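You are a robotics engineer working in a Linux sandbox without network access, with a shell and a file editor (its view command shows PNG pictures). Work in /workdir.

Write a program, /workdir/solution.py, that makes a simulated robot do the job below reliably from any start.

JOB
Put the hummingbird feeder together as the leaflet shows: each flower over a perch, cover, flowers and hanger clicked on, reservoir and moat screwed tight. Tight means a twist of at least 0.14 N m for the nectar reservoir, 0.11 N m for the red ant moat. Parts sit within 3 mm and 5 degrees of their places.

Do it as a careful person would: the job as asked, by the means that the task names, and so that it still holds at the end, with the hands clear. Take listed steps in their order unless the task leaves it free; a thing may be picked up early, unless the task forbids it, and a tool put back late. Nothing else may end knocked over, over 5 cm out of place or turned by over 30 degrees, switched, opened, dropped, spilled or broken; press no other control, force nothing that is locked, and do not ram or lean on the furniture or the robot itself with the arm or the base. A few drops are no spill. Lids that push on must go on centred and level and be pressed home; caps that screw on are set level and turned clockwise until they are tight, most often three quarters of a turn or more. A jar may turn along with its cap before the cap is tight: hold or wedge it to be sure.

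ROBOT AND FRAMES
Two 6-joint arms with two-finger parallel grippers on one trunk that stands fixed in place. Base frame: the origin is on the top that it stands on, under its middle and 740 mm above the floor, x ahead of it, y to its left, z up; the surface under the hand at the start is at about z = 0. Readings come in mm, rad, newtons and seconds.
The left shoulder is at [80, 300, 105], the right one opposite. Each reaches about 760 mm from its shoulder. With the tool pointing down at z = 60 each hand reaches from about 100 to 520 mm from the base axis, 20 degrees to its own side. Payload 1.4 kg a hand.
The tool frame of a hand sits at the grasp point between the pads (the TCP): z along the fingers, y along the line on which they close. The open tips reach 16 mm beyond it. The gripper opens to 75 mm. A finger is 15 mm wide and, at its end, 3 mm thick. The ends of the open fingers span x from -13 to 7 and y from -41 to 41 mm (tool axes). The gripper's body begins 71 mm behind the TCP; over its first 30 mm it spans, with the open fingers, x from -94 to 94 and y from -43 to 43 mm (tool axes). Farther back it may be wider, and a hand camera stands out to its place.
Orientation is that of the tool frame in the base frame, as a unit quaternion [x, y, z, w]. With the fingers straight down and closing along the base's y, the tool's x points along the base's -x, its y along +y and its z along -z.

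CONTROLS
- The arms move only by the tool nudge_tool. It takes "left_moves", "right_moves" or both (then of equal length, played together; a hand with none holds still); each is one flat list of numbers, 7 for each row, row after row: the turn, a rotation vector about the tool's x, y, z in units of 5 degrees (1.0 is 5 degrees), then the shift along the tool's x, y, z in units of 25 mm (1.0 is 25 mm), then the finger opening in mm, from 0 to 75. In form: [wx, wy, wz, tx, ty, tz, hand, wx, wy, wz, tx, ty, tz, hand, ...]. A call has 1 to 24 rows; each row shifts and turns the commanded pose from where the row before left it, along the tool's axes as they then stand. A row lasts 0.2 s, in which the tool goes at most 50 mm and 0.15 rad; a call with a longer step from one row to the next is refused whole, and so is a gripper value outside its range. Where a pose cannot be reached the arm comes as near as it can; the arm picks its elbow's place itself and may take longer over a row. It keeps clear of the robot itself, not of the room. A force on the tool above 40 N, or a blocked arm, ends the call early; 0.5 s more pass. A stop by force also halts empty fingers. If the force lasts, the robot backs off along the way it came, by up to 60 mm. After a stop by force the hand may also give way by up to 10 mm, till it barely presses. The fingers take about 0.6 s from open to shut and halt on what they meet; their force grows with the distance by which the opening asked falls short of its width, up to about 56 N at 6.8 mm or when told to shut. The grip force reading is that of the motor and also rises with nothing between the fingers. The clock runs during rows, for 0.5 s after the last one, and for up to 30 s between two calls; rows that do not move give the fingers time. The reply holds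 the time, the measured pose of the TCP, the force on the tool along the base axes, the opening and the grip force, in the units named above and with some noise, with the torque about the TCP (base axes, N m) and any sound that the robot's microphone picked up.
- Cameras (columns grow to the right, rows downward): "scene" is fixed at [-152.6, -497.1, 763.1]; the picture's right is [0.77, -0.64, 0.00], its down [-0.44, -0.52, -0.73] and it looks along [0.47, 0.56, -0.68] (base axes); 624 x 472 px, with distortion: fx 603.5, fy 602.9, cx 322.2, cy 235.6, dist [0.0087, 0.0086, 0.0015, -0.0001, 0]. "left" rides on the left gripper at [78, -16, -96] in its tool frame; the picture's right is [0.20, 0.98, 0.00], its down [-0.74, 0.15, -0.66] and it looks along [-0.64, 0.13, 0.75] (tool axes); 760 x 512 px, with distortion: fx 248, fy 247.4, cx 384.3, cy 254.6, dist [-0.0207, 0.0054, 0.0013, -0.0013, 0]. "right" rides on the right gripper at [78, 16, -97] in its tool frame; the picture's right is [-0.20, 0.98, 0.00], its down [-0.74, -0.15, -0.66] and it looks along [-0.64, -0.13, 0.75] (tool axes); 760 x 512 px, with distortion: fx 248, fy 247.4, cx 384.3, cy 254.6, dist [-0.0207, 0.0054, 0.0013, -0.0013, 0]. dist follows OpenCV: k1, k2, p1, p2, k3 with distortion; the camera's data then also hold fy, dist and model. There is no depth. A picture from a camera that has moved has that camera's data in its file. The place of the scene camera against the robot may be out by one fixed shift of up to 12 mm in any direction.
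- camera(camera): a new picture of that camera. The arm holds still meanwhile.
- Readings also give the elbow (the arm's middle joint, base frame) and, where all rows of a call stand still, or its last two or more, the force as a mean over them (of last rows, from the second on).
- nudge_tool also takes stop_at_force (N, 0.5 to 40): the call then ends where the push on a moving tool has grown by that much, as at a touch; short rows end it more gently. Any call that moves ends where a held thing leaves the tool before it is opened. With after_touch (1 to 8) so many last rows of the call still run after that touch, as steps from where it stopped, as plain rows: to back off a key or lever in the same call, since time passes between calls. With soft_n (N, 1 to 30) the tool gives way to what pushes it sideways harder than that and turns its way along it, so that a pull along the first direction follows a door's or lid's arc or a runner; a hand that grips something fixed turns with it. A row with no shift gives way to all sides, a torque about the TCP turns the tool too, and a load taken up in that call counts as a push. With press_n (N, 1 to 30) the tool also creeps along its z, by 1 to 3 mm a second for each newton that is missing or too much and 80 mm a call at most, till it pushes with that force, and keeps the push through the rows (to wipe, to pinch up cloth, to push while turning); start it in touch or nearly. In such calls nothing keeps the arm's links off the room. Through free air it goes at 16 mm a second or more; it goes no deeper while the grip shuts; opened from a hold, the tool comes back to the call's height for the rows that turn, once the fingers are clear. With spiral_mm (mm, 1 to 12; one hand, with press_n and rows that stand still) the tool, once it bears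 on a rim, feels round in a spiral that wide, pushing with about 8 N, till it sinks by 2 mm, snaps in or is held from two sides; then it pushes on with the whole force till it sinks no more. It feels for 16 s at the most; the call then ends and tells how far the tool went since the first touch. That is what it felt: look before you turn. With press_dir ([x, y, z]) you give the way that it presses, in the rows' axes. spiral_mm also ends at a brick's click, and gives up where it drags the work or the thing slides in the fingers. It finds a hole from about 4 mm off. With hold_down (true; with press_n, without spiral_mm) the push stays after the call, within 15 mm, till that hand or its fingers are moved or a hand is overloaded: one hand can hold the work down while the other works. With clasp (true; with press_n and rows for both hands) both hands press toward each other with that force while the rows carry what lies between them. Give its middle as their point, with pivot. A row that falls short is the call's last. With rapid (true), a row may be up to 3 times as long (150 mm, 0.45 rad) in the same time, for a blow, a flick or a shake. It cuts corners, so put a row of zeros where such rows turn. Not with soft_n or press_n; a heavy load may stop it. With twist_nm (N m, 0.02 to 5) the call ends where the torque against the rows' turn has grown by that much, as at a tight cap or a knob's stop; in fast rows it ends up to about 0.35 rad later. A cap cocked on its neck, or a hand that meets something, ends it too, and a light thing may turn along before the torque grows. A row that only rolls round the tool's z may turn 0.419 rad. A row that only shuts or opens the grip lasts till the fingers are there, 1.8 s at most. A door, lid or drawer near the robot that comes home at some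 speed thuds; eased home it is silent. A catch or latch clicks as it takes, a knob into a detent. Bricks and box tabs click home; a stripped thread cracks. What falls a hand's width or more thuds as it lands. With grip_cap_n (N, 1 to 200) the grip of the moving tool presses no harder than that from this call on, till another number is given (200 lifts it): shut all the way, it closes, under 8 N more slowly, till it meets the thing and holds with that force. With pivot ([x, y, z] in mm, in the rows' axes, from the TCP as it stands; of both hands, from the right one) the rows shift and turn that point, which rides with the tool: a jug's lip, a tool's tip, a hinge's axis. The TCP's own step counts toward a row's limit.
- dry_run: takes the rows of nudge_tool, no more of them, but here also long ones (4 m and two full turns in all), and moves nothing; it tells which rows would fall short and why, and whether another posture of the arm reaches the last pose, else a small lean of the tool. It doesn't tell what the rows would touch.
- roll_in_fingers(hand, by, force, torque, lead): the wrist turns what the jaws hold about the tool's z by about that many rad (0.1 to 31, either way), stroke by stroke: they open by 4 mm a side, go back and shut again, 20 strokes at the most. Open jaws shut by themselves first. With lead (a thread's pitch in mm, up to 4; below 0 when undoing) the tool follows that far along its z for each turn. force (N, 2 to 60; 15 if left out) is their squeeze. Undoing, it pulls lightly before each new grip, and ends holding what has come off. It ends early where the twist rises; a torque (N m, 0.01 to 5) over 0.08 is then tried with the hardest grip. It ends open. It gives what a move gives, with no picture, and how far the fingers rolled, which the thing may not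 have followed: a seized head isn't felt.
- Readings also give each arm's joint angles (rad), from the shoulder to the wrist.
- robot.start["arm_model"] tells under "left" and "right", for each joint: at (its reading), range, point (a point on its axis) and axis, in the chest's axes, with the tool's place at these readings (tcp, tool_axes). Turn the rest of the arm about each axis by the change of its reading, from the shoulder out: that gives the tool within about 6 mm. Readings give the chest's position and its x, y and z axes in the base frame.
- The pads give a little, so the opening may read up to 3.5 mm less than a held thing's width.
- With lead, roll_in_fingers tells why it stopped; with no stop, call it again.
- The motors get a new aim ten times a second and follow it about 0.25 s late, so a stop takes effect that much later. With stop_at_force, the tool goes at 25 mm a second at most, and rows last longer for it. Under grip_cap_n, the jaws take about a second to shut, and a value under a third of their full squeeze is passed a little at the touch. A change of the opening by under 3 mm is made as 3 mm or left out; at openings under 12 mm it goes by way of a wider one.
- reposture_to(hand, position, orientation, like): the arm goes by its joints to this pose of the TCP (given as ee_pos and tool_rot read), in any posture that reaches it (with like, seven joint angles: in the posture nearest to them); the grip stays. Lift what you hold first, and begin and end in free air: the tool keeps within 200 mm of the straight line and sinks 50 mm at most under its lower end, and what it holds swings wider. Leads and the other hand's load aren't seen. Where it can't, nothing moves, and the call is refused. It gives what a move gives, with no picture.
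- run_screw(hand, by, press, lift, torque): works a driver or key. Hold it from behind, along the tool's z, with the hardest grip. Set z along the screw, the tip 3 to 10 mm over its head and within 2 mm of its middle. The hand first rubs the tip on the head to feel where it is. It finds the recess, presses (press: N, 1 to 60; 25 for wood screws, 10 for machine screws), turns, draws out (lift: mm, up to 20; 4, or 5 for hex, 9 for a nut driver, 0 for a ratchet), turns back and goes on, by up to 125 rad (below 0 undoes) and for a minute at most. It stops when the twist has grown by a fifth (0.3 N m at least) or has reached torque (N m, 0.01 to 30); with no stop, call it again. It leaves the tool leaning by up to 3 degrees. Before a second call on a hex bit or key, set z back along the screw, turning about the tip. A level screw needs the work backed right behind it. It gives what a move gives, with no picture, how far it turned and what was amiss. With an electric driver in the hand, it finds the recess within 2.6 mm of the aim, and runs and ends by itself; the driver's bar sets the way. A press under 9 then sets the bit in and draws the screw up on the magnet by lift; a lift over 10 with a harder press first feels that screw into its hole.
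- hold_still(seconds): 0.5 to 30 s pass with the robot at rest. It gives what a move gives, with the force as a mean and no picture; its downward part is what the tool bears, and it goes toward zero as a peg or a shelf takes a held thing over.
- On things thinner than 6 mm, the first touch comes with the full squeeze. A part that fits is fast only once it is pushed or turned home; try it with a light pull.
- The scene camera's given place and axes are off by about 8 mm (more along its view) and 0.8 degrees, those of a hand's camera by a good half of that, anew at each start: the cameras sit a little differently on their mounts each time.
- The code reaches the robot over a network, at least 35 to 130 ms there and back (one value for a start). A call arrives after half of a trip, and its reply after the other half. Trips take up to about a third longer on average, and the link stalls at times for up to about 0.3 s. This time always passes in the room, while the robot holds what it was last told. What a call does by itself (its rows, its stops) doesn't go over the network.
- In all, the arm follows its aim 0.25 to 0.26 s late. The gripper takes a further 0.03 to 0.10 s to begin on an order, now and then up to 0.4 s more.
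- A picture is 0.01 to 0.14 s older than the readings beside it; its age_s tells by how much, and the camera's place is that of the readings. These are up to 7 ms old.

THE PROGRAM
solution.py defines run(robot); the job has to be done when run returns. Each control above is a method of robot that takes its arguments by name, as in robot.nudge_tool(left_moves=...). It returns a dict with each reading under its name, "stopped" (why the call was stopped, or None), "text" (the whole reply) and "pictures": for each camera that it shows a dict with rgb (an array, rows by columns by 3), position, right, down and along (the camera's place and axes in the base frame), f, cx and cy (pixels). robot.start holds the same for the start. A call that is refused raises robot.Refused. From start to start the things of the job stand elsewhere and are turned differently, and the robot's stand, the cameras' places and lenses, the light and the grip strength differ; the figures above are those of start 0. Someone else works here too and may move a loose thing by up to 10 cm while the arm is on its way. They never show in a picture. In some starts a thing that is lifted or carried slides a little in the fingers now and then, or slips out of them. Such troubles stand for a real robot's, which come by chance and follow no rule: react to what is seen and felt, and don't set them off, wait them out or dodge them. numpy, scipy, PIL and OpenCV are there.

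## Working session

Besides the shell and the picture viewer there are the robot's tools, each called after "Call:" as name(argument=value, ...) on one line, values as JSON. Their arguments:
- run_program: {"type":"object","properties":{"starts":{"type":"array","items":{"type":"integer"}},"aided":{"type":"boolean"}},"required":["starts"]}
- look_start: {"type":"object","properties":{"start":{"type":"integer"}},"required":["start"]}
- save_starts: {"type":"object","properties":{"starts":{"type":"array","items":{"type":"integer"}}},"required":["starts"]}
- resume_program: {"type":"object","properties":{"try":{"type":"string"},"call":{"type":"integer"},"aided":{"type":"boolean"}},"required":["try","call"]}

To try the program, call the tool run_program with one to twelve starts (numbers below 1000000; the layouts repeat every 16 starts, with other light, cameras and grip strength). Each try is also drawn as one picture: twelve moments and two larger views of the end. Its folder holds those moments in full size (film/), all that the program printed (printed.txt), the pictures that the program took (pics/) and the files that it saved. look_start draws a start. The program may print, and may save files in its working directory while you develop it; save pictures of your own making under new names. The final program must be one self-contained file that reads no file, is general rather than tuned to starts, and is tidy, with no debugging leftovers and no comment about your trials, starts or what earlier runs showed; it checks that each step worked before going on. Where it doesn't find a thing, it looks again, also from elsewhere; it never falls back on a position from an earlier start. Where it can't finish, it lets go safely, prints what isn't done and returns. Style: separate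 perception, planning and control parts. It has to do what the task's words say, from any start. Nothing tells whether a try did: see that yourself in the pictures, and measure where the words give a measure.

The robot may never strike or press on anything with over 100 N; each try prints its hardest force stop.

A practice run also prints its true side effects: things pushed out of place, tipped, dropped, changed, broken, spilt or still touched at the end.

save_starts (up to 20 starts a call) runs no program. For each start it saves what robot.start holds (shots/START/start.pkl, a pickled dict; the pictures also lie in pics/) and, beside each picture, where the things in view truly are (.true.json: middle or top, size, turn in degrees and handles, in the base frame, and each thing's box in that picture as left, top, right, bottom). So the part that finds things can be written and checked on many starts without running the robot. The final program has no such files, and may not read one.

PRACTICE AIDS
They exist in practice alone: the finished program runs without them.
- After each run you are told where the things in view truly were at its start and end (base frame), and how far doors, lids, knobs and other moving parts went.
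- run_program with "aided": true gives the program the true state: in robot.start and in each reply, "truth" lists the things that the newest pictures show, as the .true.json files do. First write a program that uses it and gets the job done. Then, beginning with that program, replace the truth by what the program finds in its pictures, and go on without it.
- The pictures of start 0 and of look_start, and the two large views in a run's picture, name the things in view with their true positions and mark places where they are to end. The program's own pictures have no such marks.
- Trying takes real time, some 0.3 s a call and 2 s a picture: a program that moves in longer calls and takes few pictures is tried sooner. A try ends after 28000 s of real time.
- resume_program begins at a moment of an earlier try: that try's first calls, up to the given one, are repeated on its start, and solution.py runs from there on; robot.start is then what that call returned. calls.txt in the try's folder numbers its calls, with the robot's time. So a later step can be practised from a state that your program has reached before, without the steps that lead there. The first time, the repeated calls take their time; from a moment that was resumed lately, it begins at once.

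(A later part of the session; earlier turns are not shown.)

Call:
run_program(starts=[48,49,51,52,53,55,56,58,59,60,62,63], aided=true)

```text
start 48: the program ran to its end; ended at 1470 s after 689 calls; force stops 0; side effects: none; picture: runs/056_start48/film.png
truly, at the start (base frame, mm): feeder basin middle [250.0, 21.0, 13.0], turned -64.0 degrees; white baffle ring middle [422.0, 457.0, 9.0], turned -120.0 degrees; green perch middle [169.0, 316.0, 10.0], turned 160.0 degrees; green perch middle [328.0, 389.0, 10.0], turned 97.0 degrees; green perch middle [349.0, -336.0, 10.0], turned 141.0 degrees; green perch middle [431.0, 35.0, 10.0], turned -166.0 degrees; feeder cover middle [364.0, 266.0, 15.0], turned -87.0 degrees; yellow flower port middle [219.0, 187.0, 11.0], turned -86.0 degrees; yellow flower port middle [419.0, 105.0, 11.0], turned -137.0 degrees; yellow flower port middle [360.0, -244.0, 11.0], turned -26.0 degrees; nectar reservoir middle [155.0, -69.0, 29.0], turned -58.0 degrees; red ant moat middle [445.0, -286.0, 20.0], turned -120.0 degrees; hanger middle [447.0, -42.0, 8.0], turned 2.0 degrees; drying block middle [410.0, -150.0, 13.0], turned -90.0 degrees; leaflet middle [614.0, 20.0, 133.0], turned -90.0 degrees
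truly, at the end (base frame, mm): feeder basin middle [256.0, 19.0, 13.0], turned -16.0 degrees; white baffle ring middle [256.0, 19.0, 13.0], turned 60.0 degrees; green perch middle [207.0, 104.0, 14.0], turned 119.0 degrees; green perch middle [304.0, -66.0, 14.0], turned -61.0 degrees; green perch middle [341.0, 67.0, 14.0], turned 29.0 degrees; green perch middle [171.0, -29.0, 14.0], turned -151.0 degrees; feeder cover middle [256.0, 19.0, 34.0], turned -15.0 degrees; yellow flower port middle [280.0, -24.0, 41.0], turned 96.0 degrees; yellow flower port middle [213.0, -5.0, 41.0], turned -154.0 degrees; yellow flower port middle [298.0, 43.0, 41.0], turned 51.0 degrees; yellow flower port middle [232.0, 62.0, 41.0], turned -70.0 degrees; nectar reservoir middle [256.0, 19.0, 107.0], turned -141.0 degrees; red ant moat middle [256.0, 19.0, 189.0], turned -173.0 degrees; hanger middle [256.0, 19.0, 229.0], turned 178.0 degrees; drying block middle [410.0, -150.0, 13.0], turned -90.0 degrees
[661] the hanger lies otherwise than was thought. [680] the left arm fell short. [687] The feeder is put together. 
calls 689 pics 137 clock 1470 real 1898 cpu 185

start 49: the program ran to its end; ended at 1472 s after 694 calls; force stops 0; side effects: none; picture: runs/056_start49/film.png
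truly, at the start (base frame, mm): feeder basin middle [371.0, 39.0, 13.0], turned 85.0 degrees; white baffle ring middle [202.0, 350.0, 9.0], turned 52.0 degrees; green perch middle [262.0, 474.0, 10.0], turned 130.0 degrees; green perch middle [197.0, 209.0, 10.0], turned -141.0 degrees; green perch middle [276.0, -252.0, 10.0], turned -179.0 degrees; green perch middle [293.0, -110.0, 10.0], turned 149.0 degrees; feeder cover middle [357.0, 274.0, 15.0], turned 6.0 degrees; yellow flower port middle [423.0, 160.0, 11.0], turned -155.0 degrees; yellow flower port middle [115.0, -177.0, 11.0], turned 41.0 degrees; yellow flower port middle [471.0, -306.0, 11.0], turned 128.0 degrees; yellow flower port middle [231.0, 132.0, 11.0], turned 110.0 degrees; nectar reservoir middle [402.0, -343.0, 28.0], turned -103.0 degrees; red ant moat middle [481.0, -220.0, 20.0], turned -100.0 degrees; hanger middle [483.0, 250.0, 8.0], turned -97.0 degrees; drying block middle [460.0, -100.0, 13.0], turned -90.0 degrees; leaflet middle [664.0, 70.0, 133.0], turned -90.0 degrees
truly, at the end (base frame, mm): feeder basin middle [299.0, 37.0, 13.0], turned -145.0 degrees; green perch middle [317.0, 133.0, 14.0], turned 80.0 degrees; green perch middle [203.0, 55.0, 14.0], turned 170.0 degrees; green perch middle [395.0, 20.0, 14.0], turned -10.0 degrees; green perch middle [282.0, -59.0, 14.0], turned -100.0 degrees; feeder cover middle [299.0, 37.0, 34.0], turned -145.0 degrees; yellow flower port middle [308.0, 85.0, 41.0], turned 74.0 degrees; yellow flower port middle [348.0, 28.0, 41.0], turned 19.0 degrees; yellow flower port middle [291.0, -11.0, 41.0], turned -54.0 degrees; yellow flower port middle [251.0, 46.0, 41.0], turned -59.0 degrees; nectar reservoir middle [299.0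, 37.0, 107.0], turned 26.0 degrees; red ant moat middle [299.0, 37.0, 189.0], turned -42.0 degrees; hanger middle [299.0, 37.0, 229.0], turned -17.0 degrees; drying block middle [460.0, -100.0, 13.0], turned -90.0 degrees
[693] The feeder is put together. 
calls 694 pics 138 clock 1472 real 1819 cpu 192

start 51: the program ran to its end; ended at 1467 s after 701 calls; force stops 0; side effects: none; picture: runs/056_start51/film.png
truly, at the start (base frame, mm): feeder basin middle [263.0, -73.0, 13.0], turned 61.0 degrees; white baffle ring middle [501.0, -208.0, 9.0], turned 172.0 degrees; green perch middle [224.0, 364.0, 10.0], turned 14.0 degrees; green perch middle [179.0, 188.0, 10.0], turned 50.0 degrees; green perch middle [401.0, -391.0, 10.0], turned 128.0 degrees; green perch middle [309.0, -529.0, 10.0], turned 42.0 degrees; feeder cover middle [407.0, 154.0, 15.0], turned 107.0 degrees; yellow flower port middle [255.0, -304.0, 11.0], turned 51.0 degrees; yellow flower port middle [177.0, -404.0, 11.0], turned 18.0 degrees; yellow flower port middle [314.0, -251.0, 11.0], turned 108.0 degrees; yellow flower port middle [481.0, -19.0, 11.0], turned -14.0 degrees; nectar reservoir middle [489.0, -365.0, 29.0], turned 84.0 degrees; red ant moat middle [623.0, -413.0, 20.0], turned 161.0 degrees; hanger middle [460.0, -89.0, 8.0], turned 117.0 degrees; drying block middle [460.0, -300.0, 13.0], turned -90.0 degrees; leaflet middle [664.0, -130.0, 133.0], turned -90.0 degrees
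truly, at the end (base frame, mm): feeder basin middle [249.0, -6.0, 13.0], turned -26.0 degrees; white baffle ring middle [249.0, -6.0, 13.0], turned 104.0 degrees; green perch middle [217.0, 86.0, 14.0], turned 109.0 degrees; green perch middle [280.0, -99.0, 14.0], turned -71.0 degrees; green perch middle [341.0, 26.0, 14.0], turned 19.0 degrees; green perch middle [156.0, -38.0, 14.0], turned -161.0 degrees; feeder cover middle [249.0, -6.0, 34.0], turned -26.0 degrees; yellow flower port middle [202.0, -22.0, 42.0], turned 102.0 degrees; yellow flower port middle [233.0, 40.0, 41.0], turned 35.0 degrees; yellow flower port middle [295.0, 10.0, 41.0], turned 158.0 degrees; yellow flower port middle [264.0, -53.0, 41.0], turned -144.0 degrees; nectar reservoir middle [249.0, -6.0, 107.0], turned -32.0 degrees; red ant moat middle [249.0, -6.0, 189.0], turned 86.0 degrees; hanger middle [249.0, -6.0, 229.0], turned -27.0 degrees; drying block middle [460.0, -300.0, 13.0], turned -90.0 degrees; leaflet middle [664.0, -130.0, 133.0], turned -90.0 degrees
[346] the reservoir isn't where it was. [606] stopped in row 3 (left hand): the held thing left the tool; the commanded pose is now the measured one. [613] the fingers missed the hanger. [645] the fingers missed the hanger. [698] The feeder is put together. 
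calls 701 pics 137 clock 1467 real 1816 cpu 196

start 52: the program ran to its end; ended at 1464 s after 657 calls; force stops 0; side effects: none; picture: runs/056_start52/film.png
truly, at the start (base frame, mm): feeder basin middle [422.0, 68.0, 13.0], turned 2.0 degrees; white baffle ring middle [205.0, 199.0, 9.0], turned 176.0 degrees; green perch middle [248.0, 330.0, 10.0], turned -98.0 degrees; green perch middle [287.0, 492.0, 10.0], turned 3.0 degrees; green perch middle [432.0, -394.0, 10.0], turned -50.0 degrees; green perch middle [332.0, -291.0, 10.0], turned 117.0 degrees; feeder cover middle [588.0, 364.0, 15.0], turned -161.0 degrees; yellow flower port middle [443.0, -237.0, 11.0], turned -141.0 degrees; yellow flower port middle [477.0, -54.0, 11.0], turned -85.0 degrees; yellow flower port middle [139.0, -88.0, 11.0], turned -62.0 degrees; yellow flower port middle [323.0, -113.0, 11.0], turned 134.0 degrees; nectar reservoir middle [234.0, 2.0, 29.0], turned 16.0 degrees; red ant moat middle [357.0, -216.0, 20.0], turned -20.0 degrees; hanger middle [281.0, 121.0, 8.0], turned -105.0 degrees; drying block middle [460.0, -150.0, 13.0], turned -90.0 degrees; leaflet middle [660.0, 25.0, 133.0], turned -91.0 degrees
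truly, at the end (base frame, mm): feeder basin middle [235.0, 5.0, 13.0], turned -117.0 degrees; green perch middle [266.0, -88.0, 14.0], turned -72.0 degrees; green perch middle [143.0, -26.0, 14.0], turned -162.0 degrees; green perch middle [328.0, 35.0, 14.0], turned 18.0 degrees; feeder cover middle [235.0, 5.0, 34.0], turned 63.0 degrees; yellow flower port middle [189.0, -11.0, 43.0], turned 153.0 degrees; yellow flower port middle [220.0, 51.0, 42.0], turned -157.0 degrees; yellow flower port middle [251.0, -42.0, 42.0], turned 6.0 degrees; yellow flower port middle [282.0, 20.0, 42.0], turned 54.0 degrees; nectar reservoir middle [235.0, 5.0, 107.0], turned -32.0 degrees; red ant moat middle [235.0, 5.0, 189.0], turned -5.0 degrees; hanger middle [236.0, 5.0, 229.0], turned -152.0 degrees; drying block middle [460.0, -150.0, 13.0], turned -90.0 degrees
[654] The feeder is put together. 
calls 657 pics 129 clock 1464 real 1900 cpu 186

start 53: the program ran to its end; ended at 1509 s after 695 calls; force stops 0; side effects: none; picture: runs/056_start53/film.png
truly, at the start (base frame, mm): feeder basin middle [332.0, -14.0, 13.0], turned -94.0 degrees; white baffle ring middle [307.0, 214.0, 9.0], turned 155.0 degrees; green perch middle [495.0, 65.0, 10.0], turned 79.0 degrees; green perch middle [344.0, 437.0, 10.0], turned -78.0 degrees; green perch middle [142.0, -243.0, 10.0], turned -77.0 degrees; green perch middle [259.0, -201.0, 10.0], turned 31.0 degrees; feeder cover middle [497.0, 467.0, 15.0], turned -127.0 degrees; yellow flower port middle [387.0, -356.0, 11.0], turned 127.0 degrees; yellow flower port middle [276.0, -307.0, 11.0], turned -122.0 degrees; yellow flower port middle [497.0, -362.0, 11.0], turned 151.0 degrees; nectar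 reservoir middle [452.0, -119.0, 28.0], turned -85.0 degrees; red ant moat middle [584.0, -359.0, 20.0], turned -84.0 degrees; hanger middle [128.0, -62.0, 8.0], turned -92.0 degrees; drying block middle [460.0, -200.0, 13.0], turned -90.0 degrees; leaflet middle [662.0, -18.0, 133.0], turned -91.0 degrees
truly, at the end (base frame, mm): feeder basin middle [296.0, 8.0, 13.0], turned 166.0 degrees; green perch middle [347.0, -75.0, 14.0], turned -59.0 degrees; green perch middle [245.0, 92.0, 14.0], turned 121.0 degrees; green perch middle [379.0, 59.0, 14.0], turned 31.0 degrees; green perch middle [212.0, -43.0, 14.0], turned -149.0 degrees; feeder cover middle [296.0, 8.0, 34.0], turned 166.0 degrees; yellow flower port middle [338.0, 34.0, 41.0], turned -49.0 degrees; yellow flower port middle [254.0, -17.0, 41.0], turned -124.0 degrees; yellow flower port middle [271.0, 50.0, 41.0], turned 86.0 degrees; yellow flower port middle [321.0, -34.0, 41.0], turned -46.0 degrees; nectar reservoir middle [296.0, 8.0, 107.0], turned 117.0 degrees; red ant moat middle [296.0, 8.0, 189.0], turned -61.0 degrees; hanger middle [296.0, 8.0, 229.0], turned -2.0 degrees; drying block middle [460.0, -200.0, 13.0], turned -90.0 degrees
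[30] the basin lies otherwise than was thought. [203] the fingers missed the perch. [692] The feeder is put together. 
calls 695 pics 137 clock 1509 real 1908 cpu 187

start 55: the program ran to its end; ended at 1534 s after 697 calls; force stops 0; side effects: none; picture: runs/056_start55/film.png
truly, at the start (base frame, mm): feeder basin middle [275.0, 17.0, 13.0], turned -167.0 degrees; white baffle ring middle [102.0, 109.0, 9.0], turned -64.0 degrees; green perch middle [181.0, 258.0, 10.0], turned 146.0 degrees; green perch middle [552.0, 349.0, 10.0], turned -131.0 degrees; green perch middle [210.0, -396.0, 10.0], turned -130.0 degrees; green perch middle [418.0, -94.0, 10.0], turned -76.0 degrees; feeder cover middle [442.0, 209.0, 15.0], turned -95.0 degrees; yellow flower port middle [516.0, -287.0, 11.0], turned -113.0 degrees; yellow flower port middle [208.0, -148.0, 11.0], turned -103.0 degrees; yellow flower port middle [516.0, -345.0, 11.0], turned -176.0 degrees; yellow flower port middle [295.0, -169.0, 11.0], turned -116.0 degrees; nectar reservoir middle [358.0, -300.0, 29.0], turned 66.0 degrees; red ant moat middle [363.0, -175.0, 20.0], turned -46.0 degrees; hanger middle [460.0, 16.0, 8.0], turned -152.0 degrees; drying block middle [460.0, -200.0, 13.0], turned -90.0 degrees; leaflet middle [653.0, -64.0, 133.0], turned -90.0 degrees
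truly, at the end (base frame, mm): feeder basin middle [296.0, 14.0, 13.0], turned 52.0 degrees; white baffle ring middle [295.0, 14.0, 13.0], turned 141.0 degrees; green perch middle [283.0, 111.0, 14.0], turned 97.0 degrees; green perch middle [308.0, -83.0, 14.0], turned -83.0 degrees; green perch middle [393.0, 27.0, 14.0], turned 7.0 degrees; green perch middle [199.0, 1.0, 14.0], turned -173.0 degrees; feeder cover middle [296.0, 14.0, 34.0], turned -38.0 degrees; yellow flower port middle [289.0, 63.0, 41.0], turned 133.0 degrees; yellow flower port middle [247.0, 8.0, 41.0], turned -135.0 degrees; yellow flower port middle [302.0, -35.0, 41.0], turned 107.0 degrees; yellow flower port middle [344.0, 20.0, 41.0], turned 149.0 degrees; nectar reservoir middle [296.0, 14.0, 107.0], turned 47.0 degrees; red ant moat middle [296.0, 14.0, 189.0], turned -173.0 degrees; hanger middle [296.0, 14.0, 229.0], turned -13.0 degrees; drying block middle [460.0, -200.0, 13.0], turned -90.0 degrees
[695] The feeder is put together. 
calls 697 pics 132 clock 1534 real 1818 cpu 179

start 56: the program ran to its end; ended at 2235 s after 1043 calls; force stops 0; side effects: none; picture: runs/056_start56/film.png
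truly, at the start (base frame, mm): feeder basin middle [261.0, 261.0, 13.0], turned -114.0 degrees; white baffle ring middle [382.0, 425.0, 9.0], turned 151.0 degrees; green perch middle [536.0, 602.0, 10.0], turned 76.0 degrees; green perch middle [422.0, 607.0, 10.0], turned 164.0 degrees; green perch middle [273.0, -1.0, 10.0], turned -37.0 degrees; green perch middle [403.0, 291.0, 10.0], turned 40.0 degrees; feeder cover middle [124.0, 636.0, 15.0], turned 14.0 degrees; yellow flower port middle [375.0, -170.0, 11.0], turned 170.0 degrees; yellow flower port middle [236.0, 130.0, 11.0], turned -98.0 degrees; yellow flower port middle [183.0, -93.0, 11.0], turned -161.0 degrees; yellow flower port middle [529.0, 4.0, 11.0], turned 170.0 degrees; nectar reservoir middle [389.0, 70.0, 29.0], turned 168.0 degrees; red ant moat middle [608.0, 7.0, 20.0], turned -57.0 degrees; hanger middle [486.0, 296.0, 8.0], turned 125.0 degrees; drying block middle [478.0, 126.0, 13.0], turned -80.0 degrees; leaflet middle [664.0, 270.0, 133.0], turned -90.0 degrees
truly, at the end (base frame, mm): feeder basin middle [310.0, 34.0, 13.0], turned 156.0 degrees; white baffle ring middle [310.0, 34.0, 13.0], turned 13.0 degrees; green perch middle [219.0, -2.0, 14.0], turned -159.0 degrees; green perch middle [274.0, 125.0, 14.0], turned 111.0 degrees; green perch middle [346.0, -57.0, 14.0], turned -69.0 degrees; green perch middle [401.0, 70.0, 14.0], turned 21.0 degrees; feeder cover middle [310.0, 34.0, 34.0], turned -114.0 degrees; yellow flower port middle [265.0, 16.0, 41.0], turned -130.0 degrees; yellow flower port middle [328.0, -11.0, 41.0], turned -46.0 degrees; yellow flower port middle [292.0, 80.0, 41.0], turned 52.0 degrees; yellow flower port middle [356.0, 52.0, 42.0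], turned 52.0 degrees; nectar reservoir middle [310.0, 34.0, 107.0], turned -66.0 degrees; red ant moat middle [310.0, 34.0, 189.0], turned -142.0 degrees; hanger middle [310.0, 34.0, 229.0], turned -9.0 degrees; drying block middle [478.0, 126.0, 13.0], turned -80.0 degrees; leaflet middle [664.0, 270.0, 133.0], turned -90.0 degrees
[33] the reservoir slipped out of the fingers. [147] the baffle wouldn't go onto its seat. [215] the baffle wouldn't go onto its seat. [417] the perch wouldn't go onto its seat. [531] the perch wouldn't go onto its seat. [1040] The feeder is put together. 
calls 1043 pics 244 clock 2235 real 2644 cpu 261

start 58: the program ran to its end; ended at 1486 s after 670 calls; force stops 0; side effects: none; picture: runs/056_start58/film.png
truly, at the start (base frame, mm): feeder basin middle [240.0, 62.0, 13.0], turned 75.0 degrees; white baffle ring middle [218.0, 221.0, 9.0], turned -111.0 degrees; green perch middle [231.0, 385.0, 10.0], turned 123.0 degrees; green perch middle [35.0, 125.0, 10.0], turned -9.0 degrees; green perch middle [99.0, 50.0, 10.0], turned 2.0 degrees; green perch middle [508.0, -284.0, 10.0], turned -134.0 degrees; feeder cover middle [414.0, 318.0, 15.0], turned -1.0 degrees; yellow flower port middle [406.0, -5.0, 11.0], turned -14.0 degrees; yellow flower port middle [325.0, -392.0, 11.0], turned 78.0 degrees; yellow flower port middle [227.0, -83.0, 11.0], turned -159.0 degrees; yellow flower port middle [189.0, -332.0, 11.0], turned -126.0 degrees; nectar reservoir middle [460.0, 110.0, 29.0], turned 167.0 degrees; red ant moat middle [297.0, -271.0, 20.0], turned -36.0 degrees; drying block middle [410.0, -150.0, 13.0], turned -90.0 degrees; leaflet middle [614.0, 20.0, 133.0], turned -90.0 degrees
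truly, at the end (base frame, mm): feeder basin middle [292.0, 39.0, 13.0], turned 11.0 degrees; green perch middle [373.0, -16.0, 14.0], turned -34.0 degrees; green perch middle [211.0, 94.0, 14.0], turned 146.0 degrees; green perch middle [347.0, 119.0, 14.0], turned 56.0 degrees; feeder cover middle [292.0, 39.0, 34.0], turned -169.0 degrees; yellow flower port middle [320.0, 79.0, 41.0], turned 135.0 degrees; yellow flower port middle [252.0, 66.0, 41.0], turned 172.0 degrees; yellow flower port middle [333.0, 11.0, 41.0], turned 76.0 degrees; nectar reservoir middle [292.0, 39.0, 107.0], turned -25.0 degrees; red ant moat middle [292.0, 39.0, 189.0], turned 81.0 degrees; hanger middle [292.0, 39.0, 229.0], turned -16.0 degrees; drying block middle [410.0, -150.0, 13.0], turned -90.0 degrees
/workdir/dev/harness.py:47: RuntimeWarning: invalid value encountered in arccos
  if isinstance(a,Move): return f'[{a.side} tilt{np.arccos(-a.tool[2,2])/DEG:.0f} at{a.tool[:3,3].round()} c{a.cost:.1f} b{[b.kind.name for b in a.blockers]} g{a.goal}]'
[315] the flower lies otherwise than was thought. [668] The feeder is put together. 
calls 670 pics 136 clock 1486 real 1886 cpu 200

start 59: the program ran to its end; ended at 1049 s after 501 calls; force stops 0; side effects: none; picture: runs/056_start59/film.png
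truly, at the start (base frame, mm): feeder basin middle [369.0, 10.0, 13.0], turned -28.0 degrees; white baffle ring middle [136.0, -48.0, 9.0], turned -1.0 degrees; green perch middle [292.0, -274.0, 10.0], turned -11.0 degrees; green perch middle [195.0, 101.0, 10.0], turned 140.0 degrees; green perch middle [651.0, -447.0, 10.0], turned -18.0 degrees; green perch middle [397.0, -372.0, 10.0], turned -35.0 degrees; feeder cover middle [310.0, 235.0, 15.0], turned -127.0 degrees; yellow flower port middle [238.0, -95.0, 11.0], turned 41.0 degrees; yellow flower port middle [400.0, -250.0, 11.0], turned -39.0 degrees; yellow flower port middle [760.0, -203.0, 11.0], turned -137.0 degrees; yellow flower port middle [558.0, -518.0, 11.0], turned -69.0 degrees; nectar reservoir middle [541.0, -329.0, 29.0], turned -169.0 degrees; red ant moat middle [731.0, -283.0, 20.0], turned 36.0 degrees; hanger middle [416.0, -154.0, 8.0], turned -40.0 degrees; drying block middle [608.0, -170.0, 13.0], turned -45.0 degrees; leaflet middle [631.0, 87.0, 133.0], turned -46.0 degrees
truly, at the end (base frame, mm): feeder basin middle [310.0, 14.0, 13.0], turned -89.0 degrees; white baffle ring middle [310.0, 13.0, 13.0], turned 39.0 degrees; green perch middle [380.0, -55.0, 14.0], turned -46.0 degrees; green perch middle [242.0, -56.0, 14.0], turned -134.0 degrees; feeder cover middle [310.0, 14.0, 34.0], turned 91.0 degrees; yellow flower port middle [275.0, 48.0, 41.0], turned -105.0 degrees; yellow flower port middle [345.0, -20.0, 41.0], turned 75.0 degrees; yellow flower port middle [783.0, -177.0, 12.0], turned -147.0 degrees; yellow flower port middle [344.0, 49.0, 41.0], turned -10.0 degrees; nectar reservoir middle [541.0, -329.0, 29.0], turned -169.0 degrees; red ant moat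 middle [731.0, -283.0, 20.0], turned 36.0 degrees; hanger middle [416.0, -154.0, 8.0], turned -40.0 degrees; drying block middle [608.0, -170.0, 13.0], turned -45.0 degrees; leaflet middle [631.0, 87.0, 133.0], turned -46.0 degrees
[357] the fingers missed the flower. [367] the fingers missed the flower. [419] no flower in sight. [435] no flower in sight. [451] no flower in sight. [467] no flower in sight. [484] no flower in sight. [501] no flower in sight. ENOUGH
calls 501 pics 144 clock 1049 real 1312 cpu 173

start 60: the program ran to its end; ended at 1447 s after 663 calls; force stops 0; side effects: none; picture: runs/056_start60/film.png
truly, at the start (base frame, mm): feeder basin middle [425.0, -122.0, 13.0], turned -86.0 degrees; white baffle ring middle [173.0, 80.0, 9.0], turned -18.0 degrees; green perch middle [182.0, -45.0, 10.0], turned 74.0 degrees; green perch middle [225.0, 292.0, 10.0], turned -60.0 degrees; green perch middle [142.0, -346.0, 10.0], turned -75.0 degrees; green perch middle [342.0, -545.0, 10.0], turned 38.0 degrees; feeder cover middle [403.0, 150.0, 15.0], turned -58.0 degrees; yellow flower port middle [299.0, -223.0, 11.0], turned -8.0 degrees; yellow flower port middle [272.0, -332.0, 11.0], turned -93.0 degrees; yellow flower port middle [241.0, -255.0, 11.0], turned -164.0 degrees; yellow flower port middle [208.0, -360.0, 11.0], turned -136.0 degrees; nectar reservoir middle [415.0, -357.0, 29.0], turned -115.0 degrees; red ant moat middle [601.0, -412.0, 20.0], turned 47.0 degrees; hanger middle [244.0, -150.0, 8.0], turned 7.0 degrees; drying block middle [394.0, -274.0, 13.0], turned -116.0 degrees; leaflet middle [664.0, -130.0, 133.0], turned -90.0 degrees
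truly, at the end (base frame, mm): feeder basin middle [312.0, 25.0, 13.0], turned 119.0 degrees; green perch middle [218.0, 53.0, 14.0], turned 164.0 degrees; green perch middle [285.0, -68.0, 14.0], turned -106.0 degrees; green perch middle [406.0, -2.0, 14.0], turned -16.0 degrees; feeder cover middle [312.0, 25.0, 34.0], turned 118.0 degrees; yellow flower port middle [265.0, 40.0, 41.0], turned 163.0 degrees; yellow flower port middle [327.0, 72.0, 41.0], turned 175.0 degrees; yellow flower port middle [359.0, 11.0, 41.0], turned 25.0 degrees; yellow flower port middle [297.0, -21.0, 41.0], turned -11.0 degrees; nectar reservoir middle [312.0, 25.0, 107.0], turned 145.0 degrees; red ant moat middle [312.0, 25.0, 189.0], turned -20.0 degrees; drying block middle [394.0, -274.0, 13.0], turned -116.0 degrees; leaflet middle [664.0, -130.0, 133.0], turned -90.0 degrees
[37] the basin slipped out of the fingers. [661] The feeder is put together. 
calls 663 pics 131 clock 1447 real 1851 cpu 199

start 62: the program ran to its end; ended at 1640 s after 764 calls; force stops 0; side effects: none; picture: runs/056_start62/film.png
truly, at the start (base frame, mm): feeder basin middle [376.0, -42.0, 13.0], turned -1.0 degrees; white baffle ring middle [260.0, -197.0, 9.0], turned 39.0 degrees; green perch middle [47.0, -90.0, 10.0], turned 147.0 degrees; green perch middle [494.0, -397.0, 10.0], turned 95.0 degrees; green perch middle [314.0, -360.0, 10.0], turned 16.0 degrees; feeder cover middle [189.0, 161.0, 15.0], turned 88.0 degrees; yellow flower port middle [613.0, -383.0, 11.0], turned 22.0 degrees; yellow flower port middle [702.0, -351.0, 11.0], turned 72.0 degrees; yellow flower port middle [350.0, -235.0, 11.0], turned -177.0 degrees; yellow flower port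 middle [667.0, -245.0, 11.0], turned -138.0 degrees; nectar reservoir middle [368.0, -428.0, 29.0], turned 63.0 degrees; red ant moat middle [729.0, -177.0, 20.0], turned 24.0 degrees; hanger middle [198.0, -109.0, 8.0], turned -123.0 degrees; drying block middle [537.0, -170.0, 13.0], turned -45.0 degrees; leaflet middle [561.0, 95.0, 133.0], turned -45.0 degrees
truly, at the end (base frame, mm): feeder basin middle [275.0, -1.0, 13.0], turned 112.0 degrees; green perch middle [185.0, 37.0, 14.0], turned 157.0 degrees; green perch middle [365.0, -39.0, 14.0], turned -23.0 degrees; green perch middle [237.0, -91.0, 14.0], turned -113.0 degrees; green perch middle [313.0, 89.0, 14.0], turned 67.0 degrees; feeder cover middle [275.0, -1.0, 34.0], turned -68.0 degrees; yellow flower port middle [294.0, 44.0, 41.0], turned 2.0 degrees; yellow flower port middle [320.0, -20.0, 41.0], turned -81.0 degrees; yellow flower port middle [256.0, -46.0, 41.0], turned -129.0 degrees; yellow flower port middle [230.0, 18.0, 41.0], turned -63.0 degrees; nectar reservoir middle [275.0, -1.0, 107.0], turned 74.0 degrees; red ant moat middle [275.0, -1.0, 189.0], turned 0.0 degrees; hanger middle [275.0, -1.0, 229.0], turned -162.0 degrees; drying block middle [537.0, -170.0, 13.0], turned -45.0 degrees; leaflet middle [561.0, 95.0, 133.0], turned -45.0 degrees
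[761] The feeder is put together. 
calls 764 pics 155 clock 1640 real 2053 cpu 202

start 63: the program ran to its end; ended at 1510 s after 700 calls; force stops 0; side effects: none; picture: runs/056_start63/film.png
truly, at the start (base frame, mm): feeder basin middle [267.0, 96.0, 13.0], turned -41.0 degrees; white baffle ring middle [407.0, 454.0, 9.0], turned 14.0 degrees; green perch middle [142.0, 341.0, 10.0], turned -167.0 degrees; green perch middle [212.0, 365.0, 10.0], turned -64.0 degrees; green perch middle [209.0, -238.0, 10.0], turned 158.0 degrees; green perch middle [476.0, -274.0, 10.0], turned -180.0 degrees; feeder cover middle [455.0, 310.0, 15.0], turned -96.0 degrees; yellow flower port middle [471.0, -192.0, 11.0], turned -86.0 degrees; yellow flower port middle [448.0, 193.0, 11.0], turned -119.0 degrees; yellow flower port middle [315.0, -58.0, 11.0], turned 120.0 degrees; yellow flower port middle [203.0, -53.0, 11.0], turned -64.0 degrees; nectar reservoir middle [259.0, -147.0, 29.0], turned 78.0 degrees; red ant moat middle [345.0, -352.0, 20.0], turned 105.0 degrees; drying block middle [460.0, -100.0, 13.0], turned -90.0 degrees; leaflet middle [668.0, 62.0, 133.0], turned -90.0 degrees
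truly, at the end (base frame, mm): feeder basin middle [299.0, 67.0, 13.0], turned -99.0 degrees; white baffle ring middle [298.0, 67.0, 13.0], turned 7.0 degrees; green perch middle [377.0, 126.0, 14.0], turned 36.0 degrees; green perch middle [357.0, -11.0, 14.0], turned -54.0 degrees; green perch middle [241.0, 146.0, 14.0], turned 126.0 degrees; green perch middle [220.0, 9.0, 14.0], turned -144.0 degrees; feeder cover middle [299.0, 67.0, 34.0], turned 81.0 degrees; yellow flower port middle [259.0, 39.0, 41.0], turned -165.0 degrees; yellow flower port middle [270.0, 107.0, 41.0], turned -87.0 degrees; yellow flower port middle [338.0, 96.0, 42.0], turned -60.0 degrees; yellow flower port middle [327.0, 28.0, 42.0], turned -2.0 degrees; nectar reservoir middle [299.0, 67.0, 107.0], turned 105.0 degrees; red ant moat middle [299.0, 67.0, 189.0], turned 168.0 degrees; hanger middle [299.0, 67.0, 229.0], turned -159.0 degrees; drying block middle [460.0, -100.0, 13.0], turned -90.0 degrees
[644] stopped in row 2 (right hand): the held thing left the tool; the commanded pose is now the measured one. [699] The feeder is put together. 
calls 700 pics 136 clock 1510 real 1905 cpu 205
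```

```bash
cd /workdir && ls && wc -l src/* && ls runs | tail -15 && cat dev/lg.sh
```

```text
build
dev
lay.py
map.py
pics
runs
shots
solution.py
src
start0
    20 src/00_head.py
   205 src/10_geometry.py
   106 src/20_shapes.py
   142 src/30_kinematics.py
   158 src/40_edges.py
   272 src/45_search.py
   225 src/50_filter.py
   463 src/55_world.py
   199 src/60_room.py
   407 src/65_grasps.py
   288 src/70_control.py
   554 src/80_task.py
  3039 total
054_start47
055_start50
055_start57
056_start48
056_start49
056_start51
056_start52
056_start53
056_start55
056_start56
056_start58
056_start59
056_start60
056_start62
056_start63
#!/bin/bash
# lg.sh try from to : log without rows, loose things and travel lines
awk -v a=${2:-0} -v b=${3:-99999} '$1>=a && $1<=b' $( [ -d /workdir/runs/$1 ] && echo /workdir/runs/$1 || echo /workdir/runs/$1* )/log.txt | grep -v '^ *[0-9]* *[0-9]* *\. ' | grep -v 'travel() -> True\|approach(\|close() ->\|let_go\|take(\|look_at_part\|place() ->' | sed -E 's/ (lea|dry|flo|per|res|moa|han|cov|baf|bas)[0-9]*( |$)/ /g; s/ (lea|dry|flo|per|res|moa|han|cov|baf|bas)[0-9]*( |$)/ /g; s/ (lea|dry|flo|per|res|moa|han|cov|baf|bas)[0-9]*( |$)/ /g; s/ [a-z]{3}F( |$)/ /g; s/ [a-z]{3}F( |$)/ /g; s/ [a-z]{3}F( |$)/ /g; s/ basF\[[^]]*\]//; s/ +/ /g; s/ [0-9.]+s( |$)/ /; s/^ ?([0-9]+) [0-9]+/\1/; s/\. / /g; s/\.\]/]/g; s/\[ /[/g' | cut -c1-170
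```

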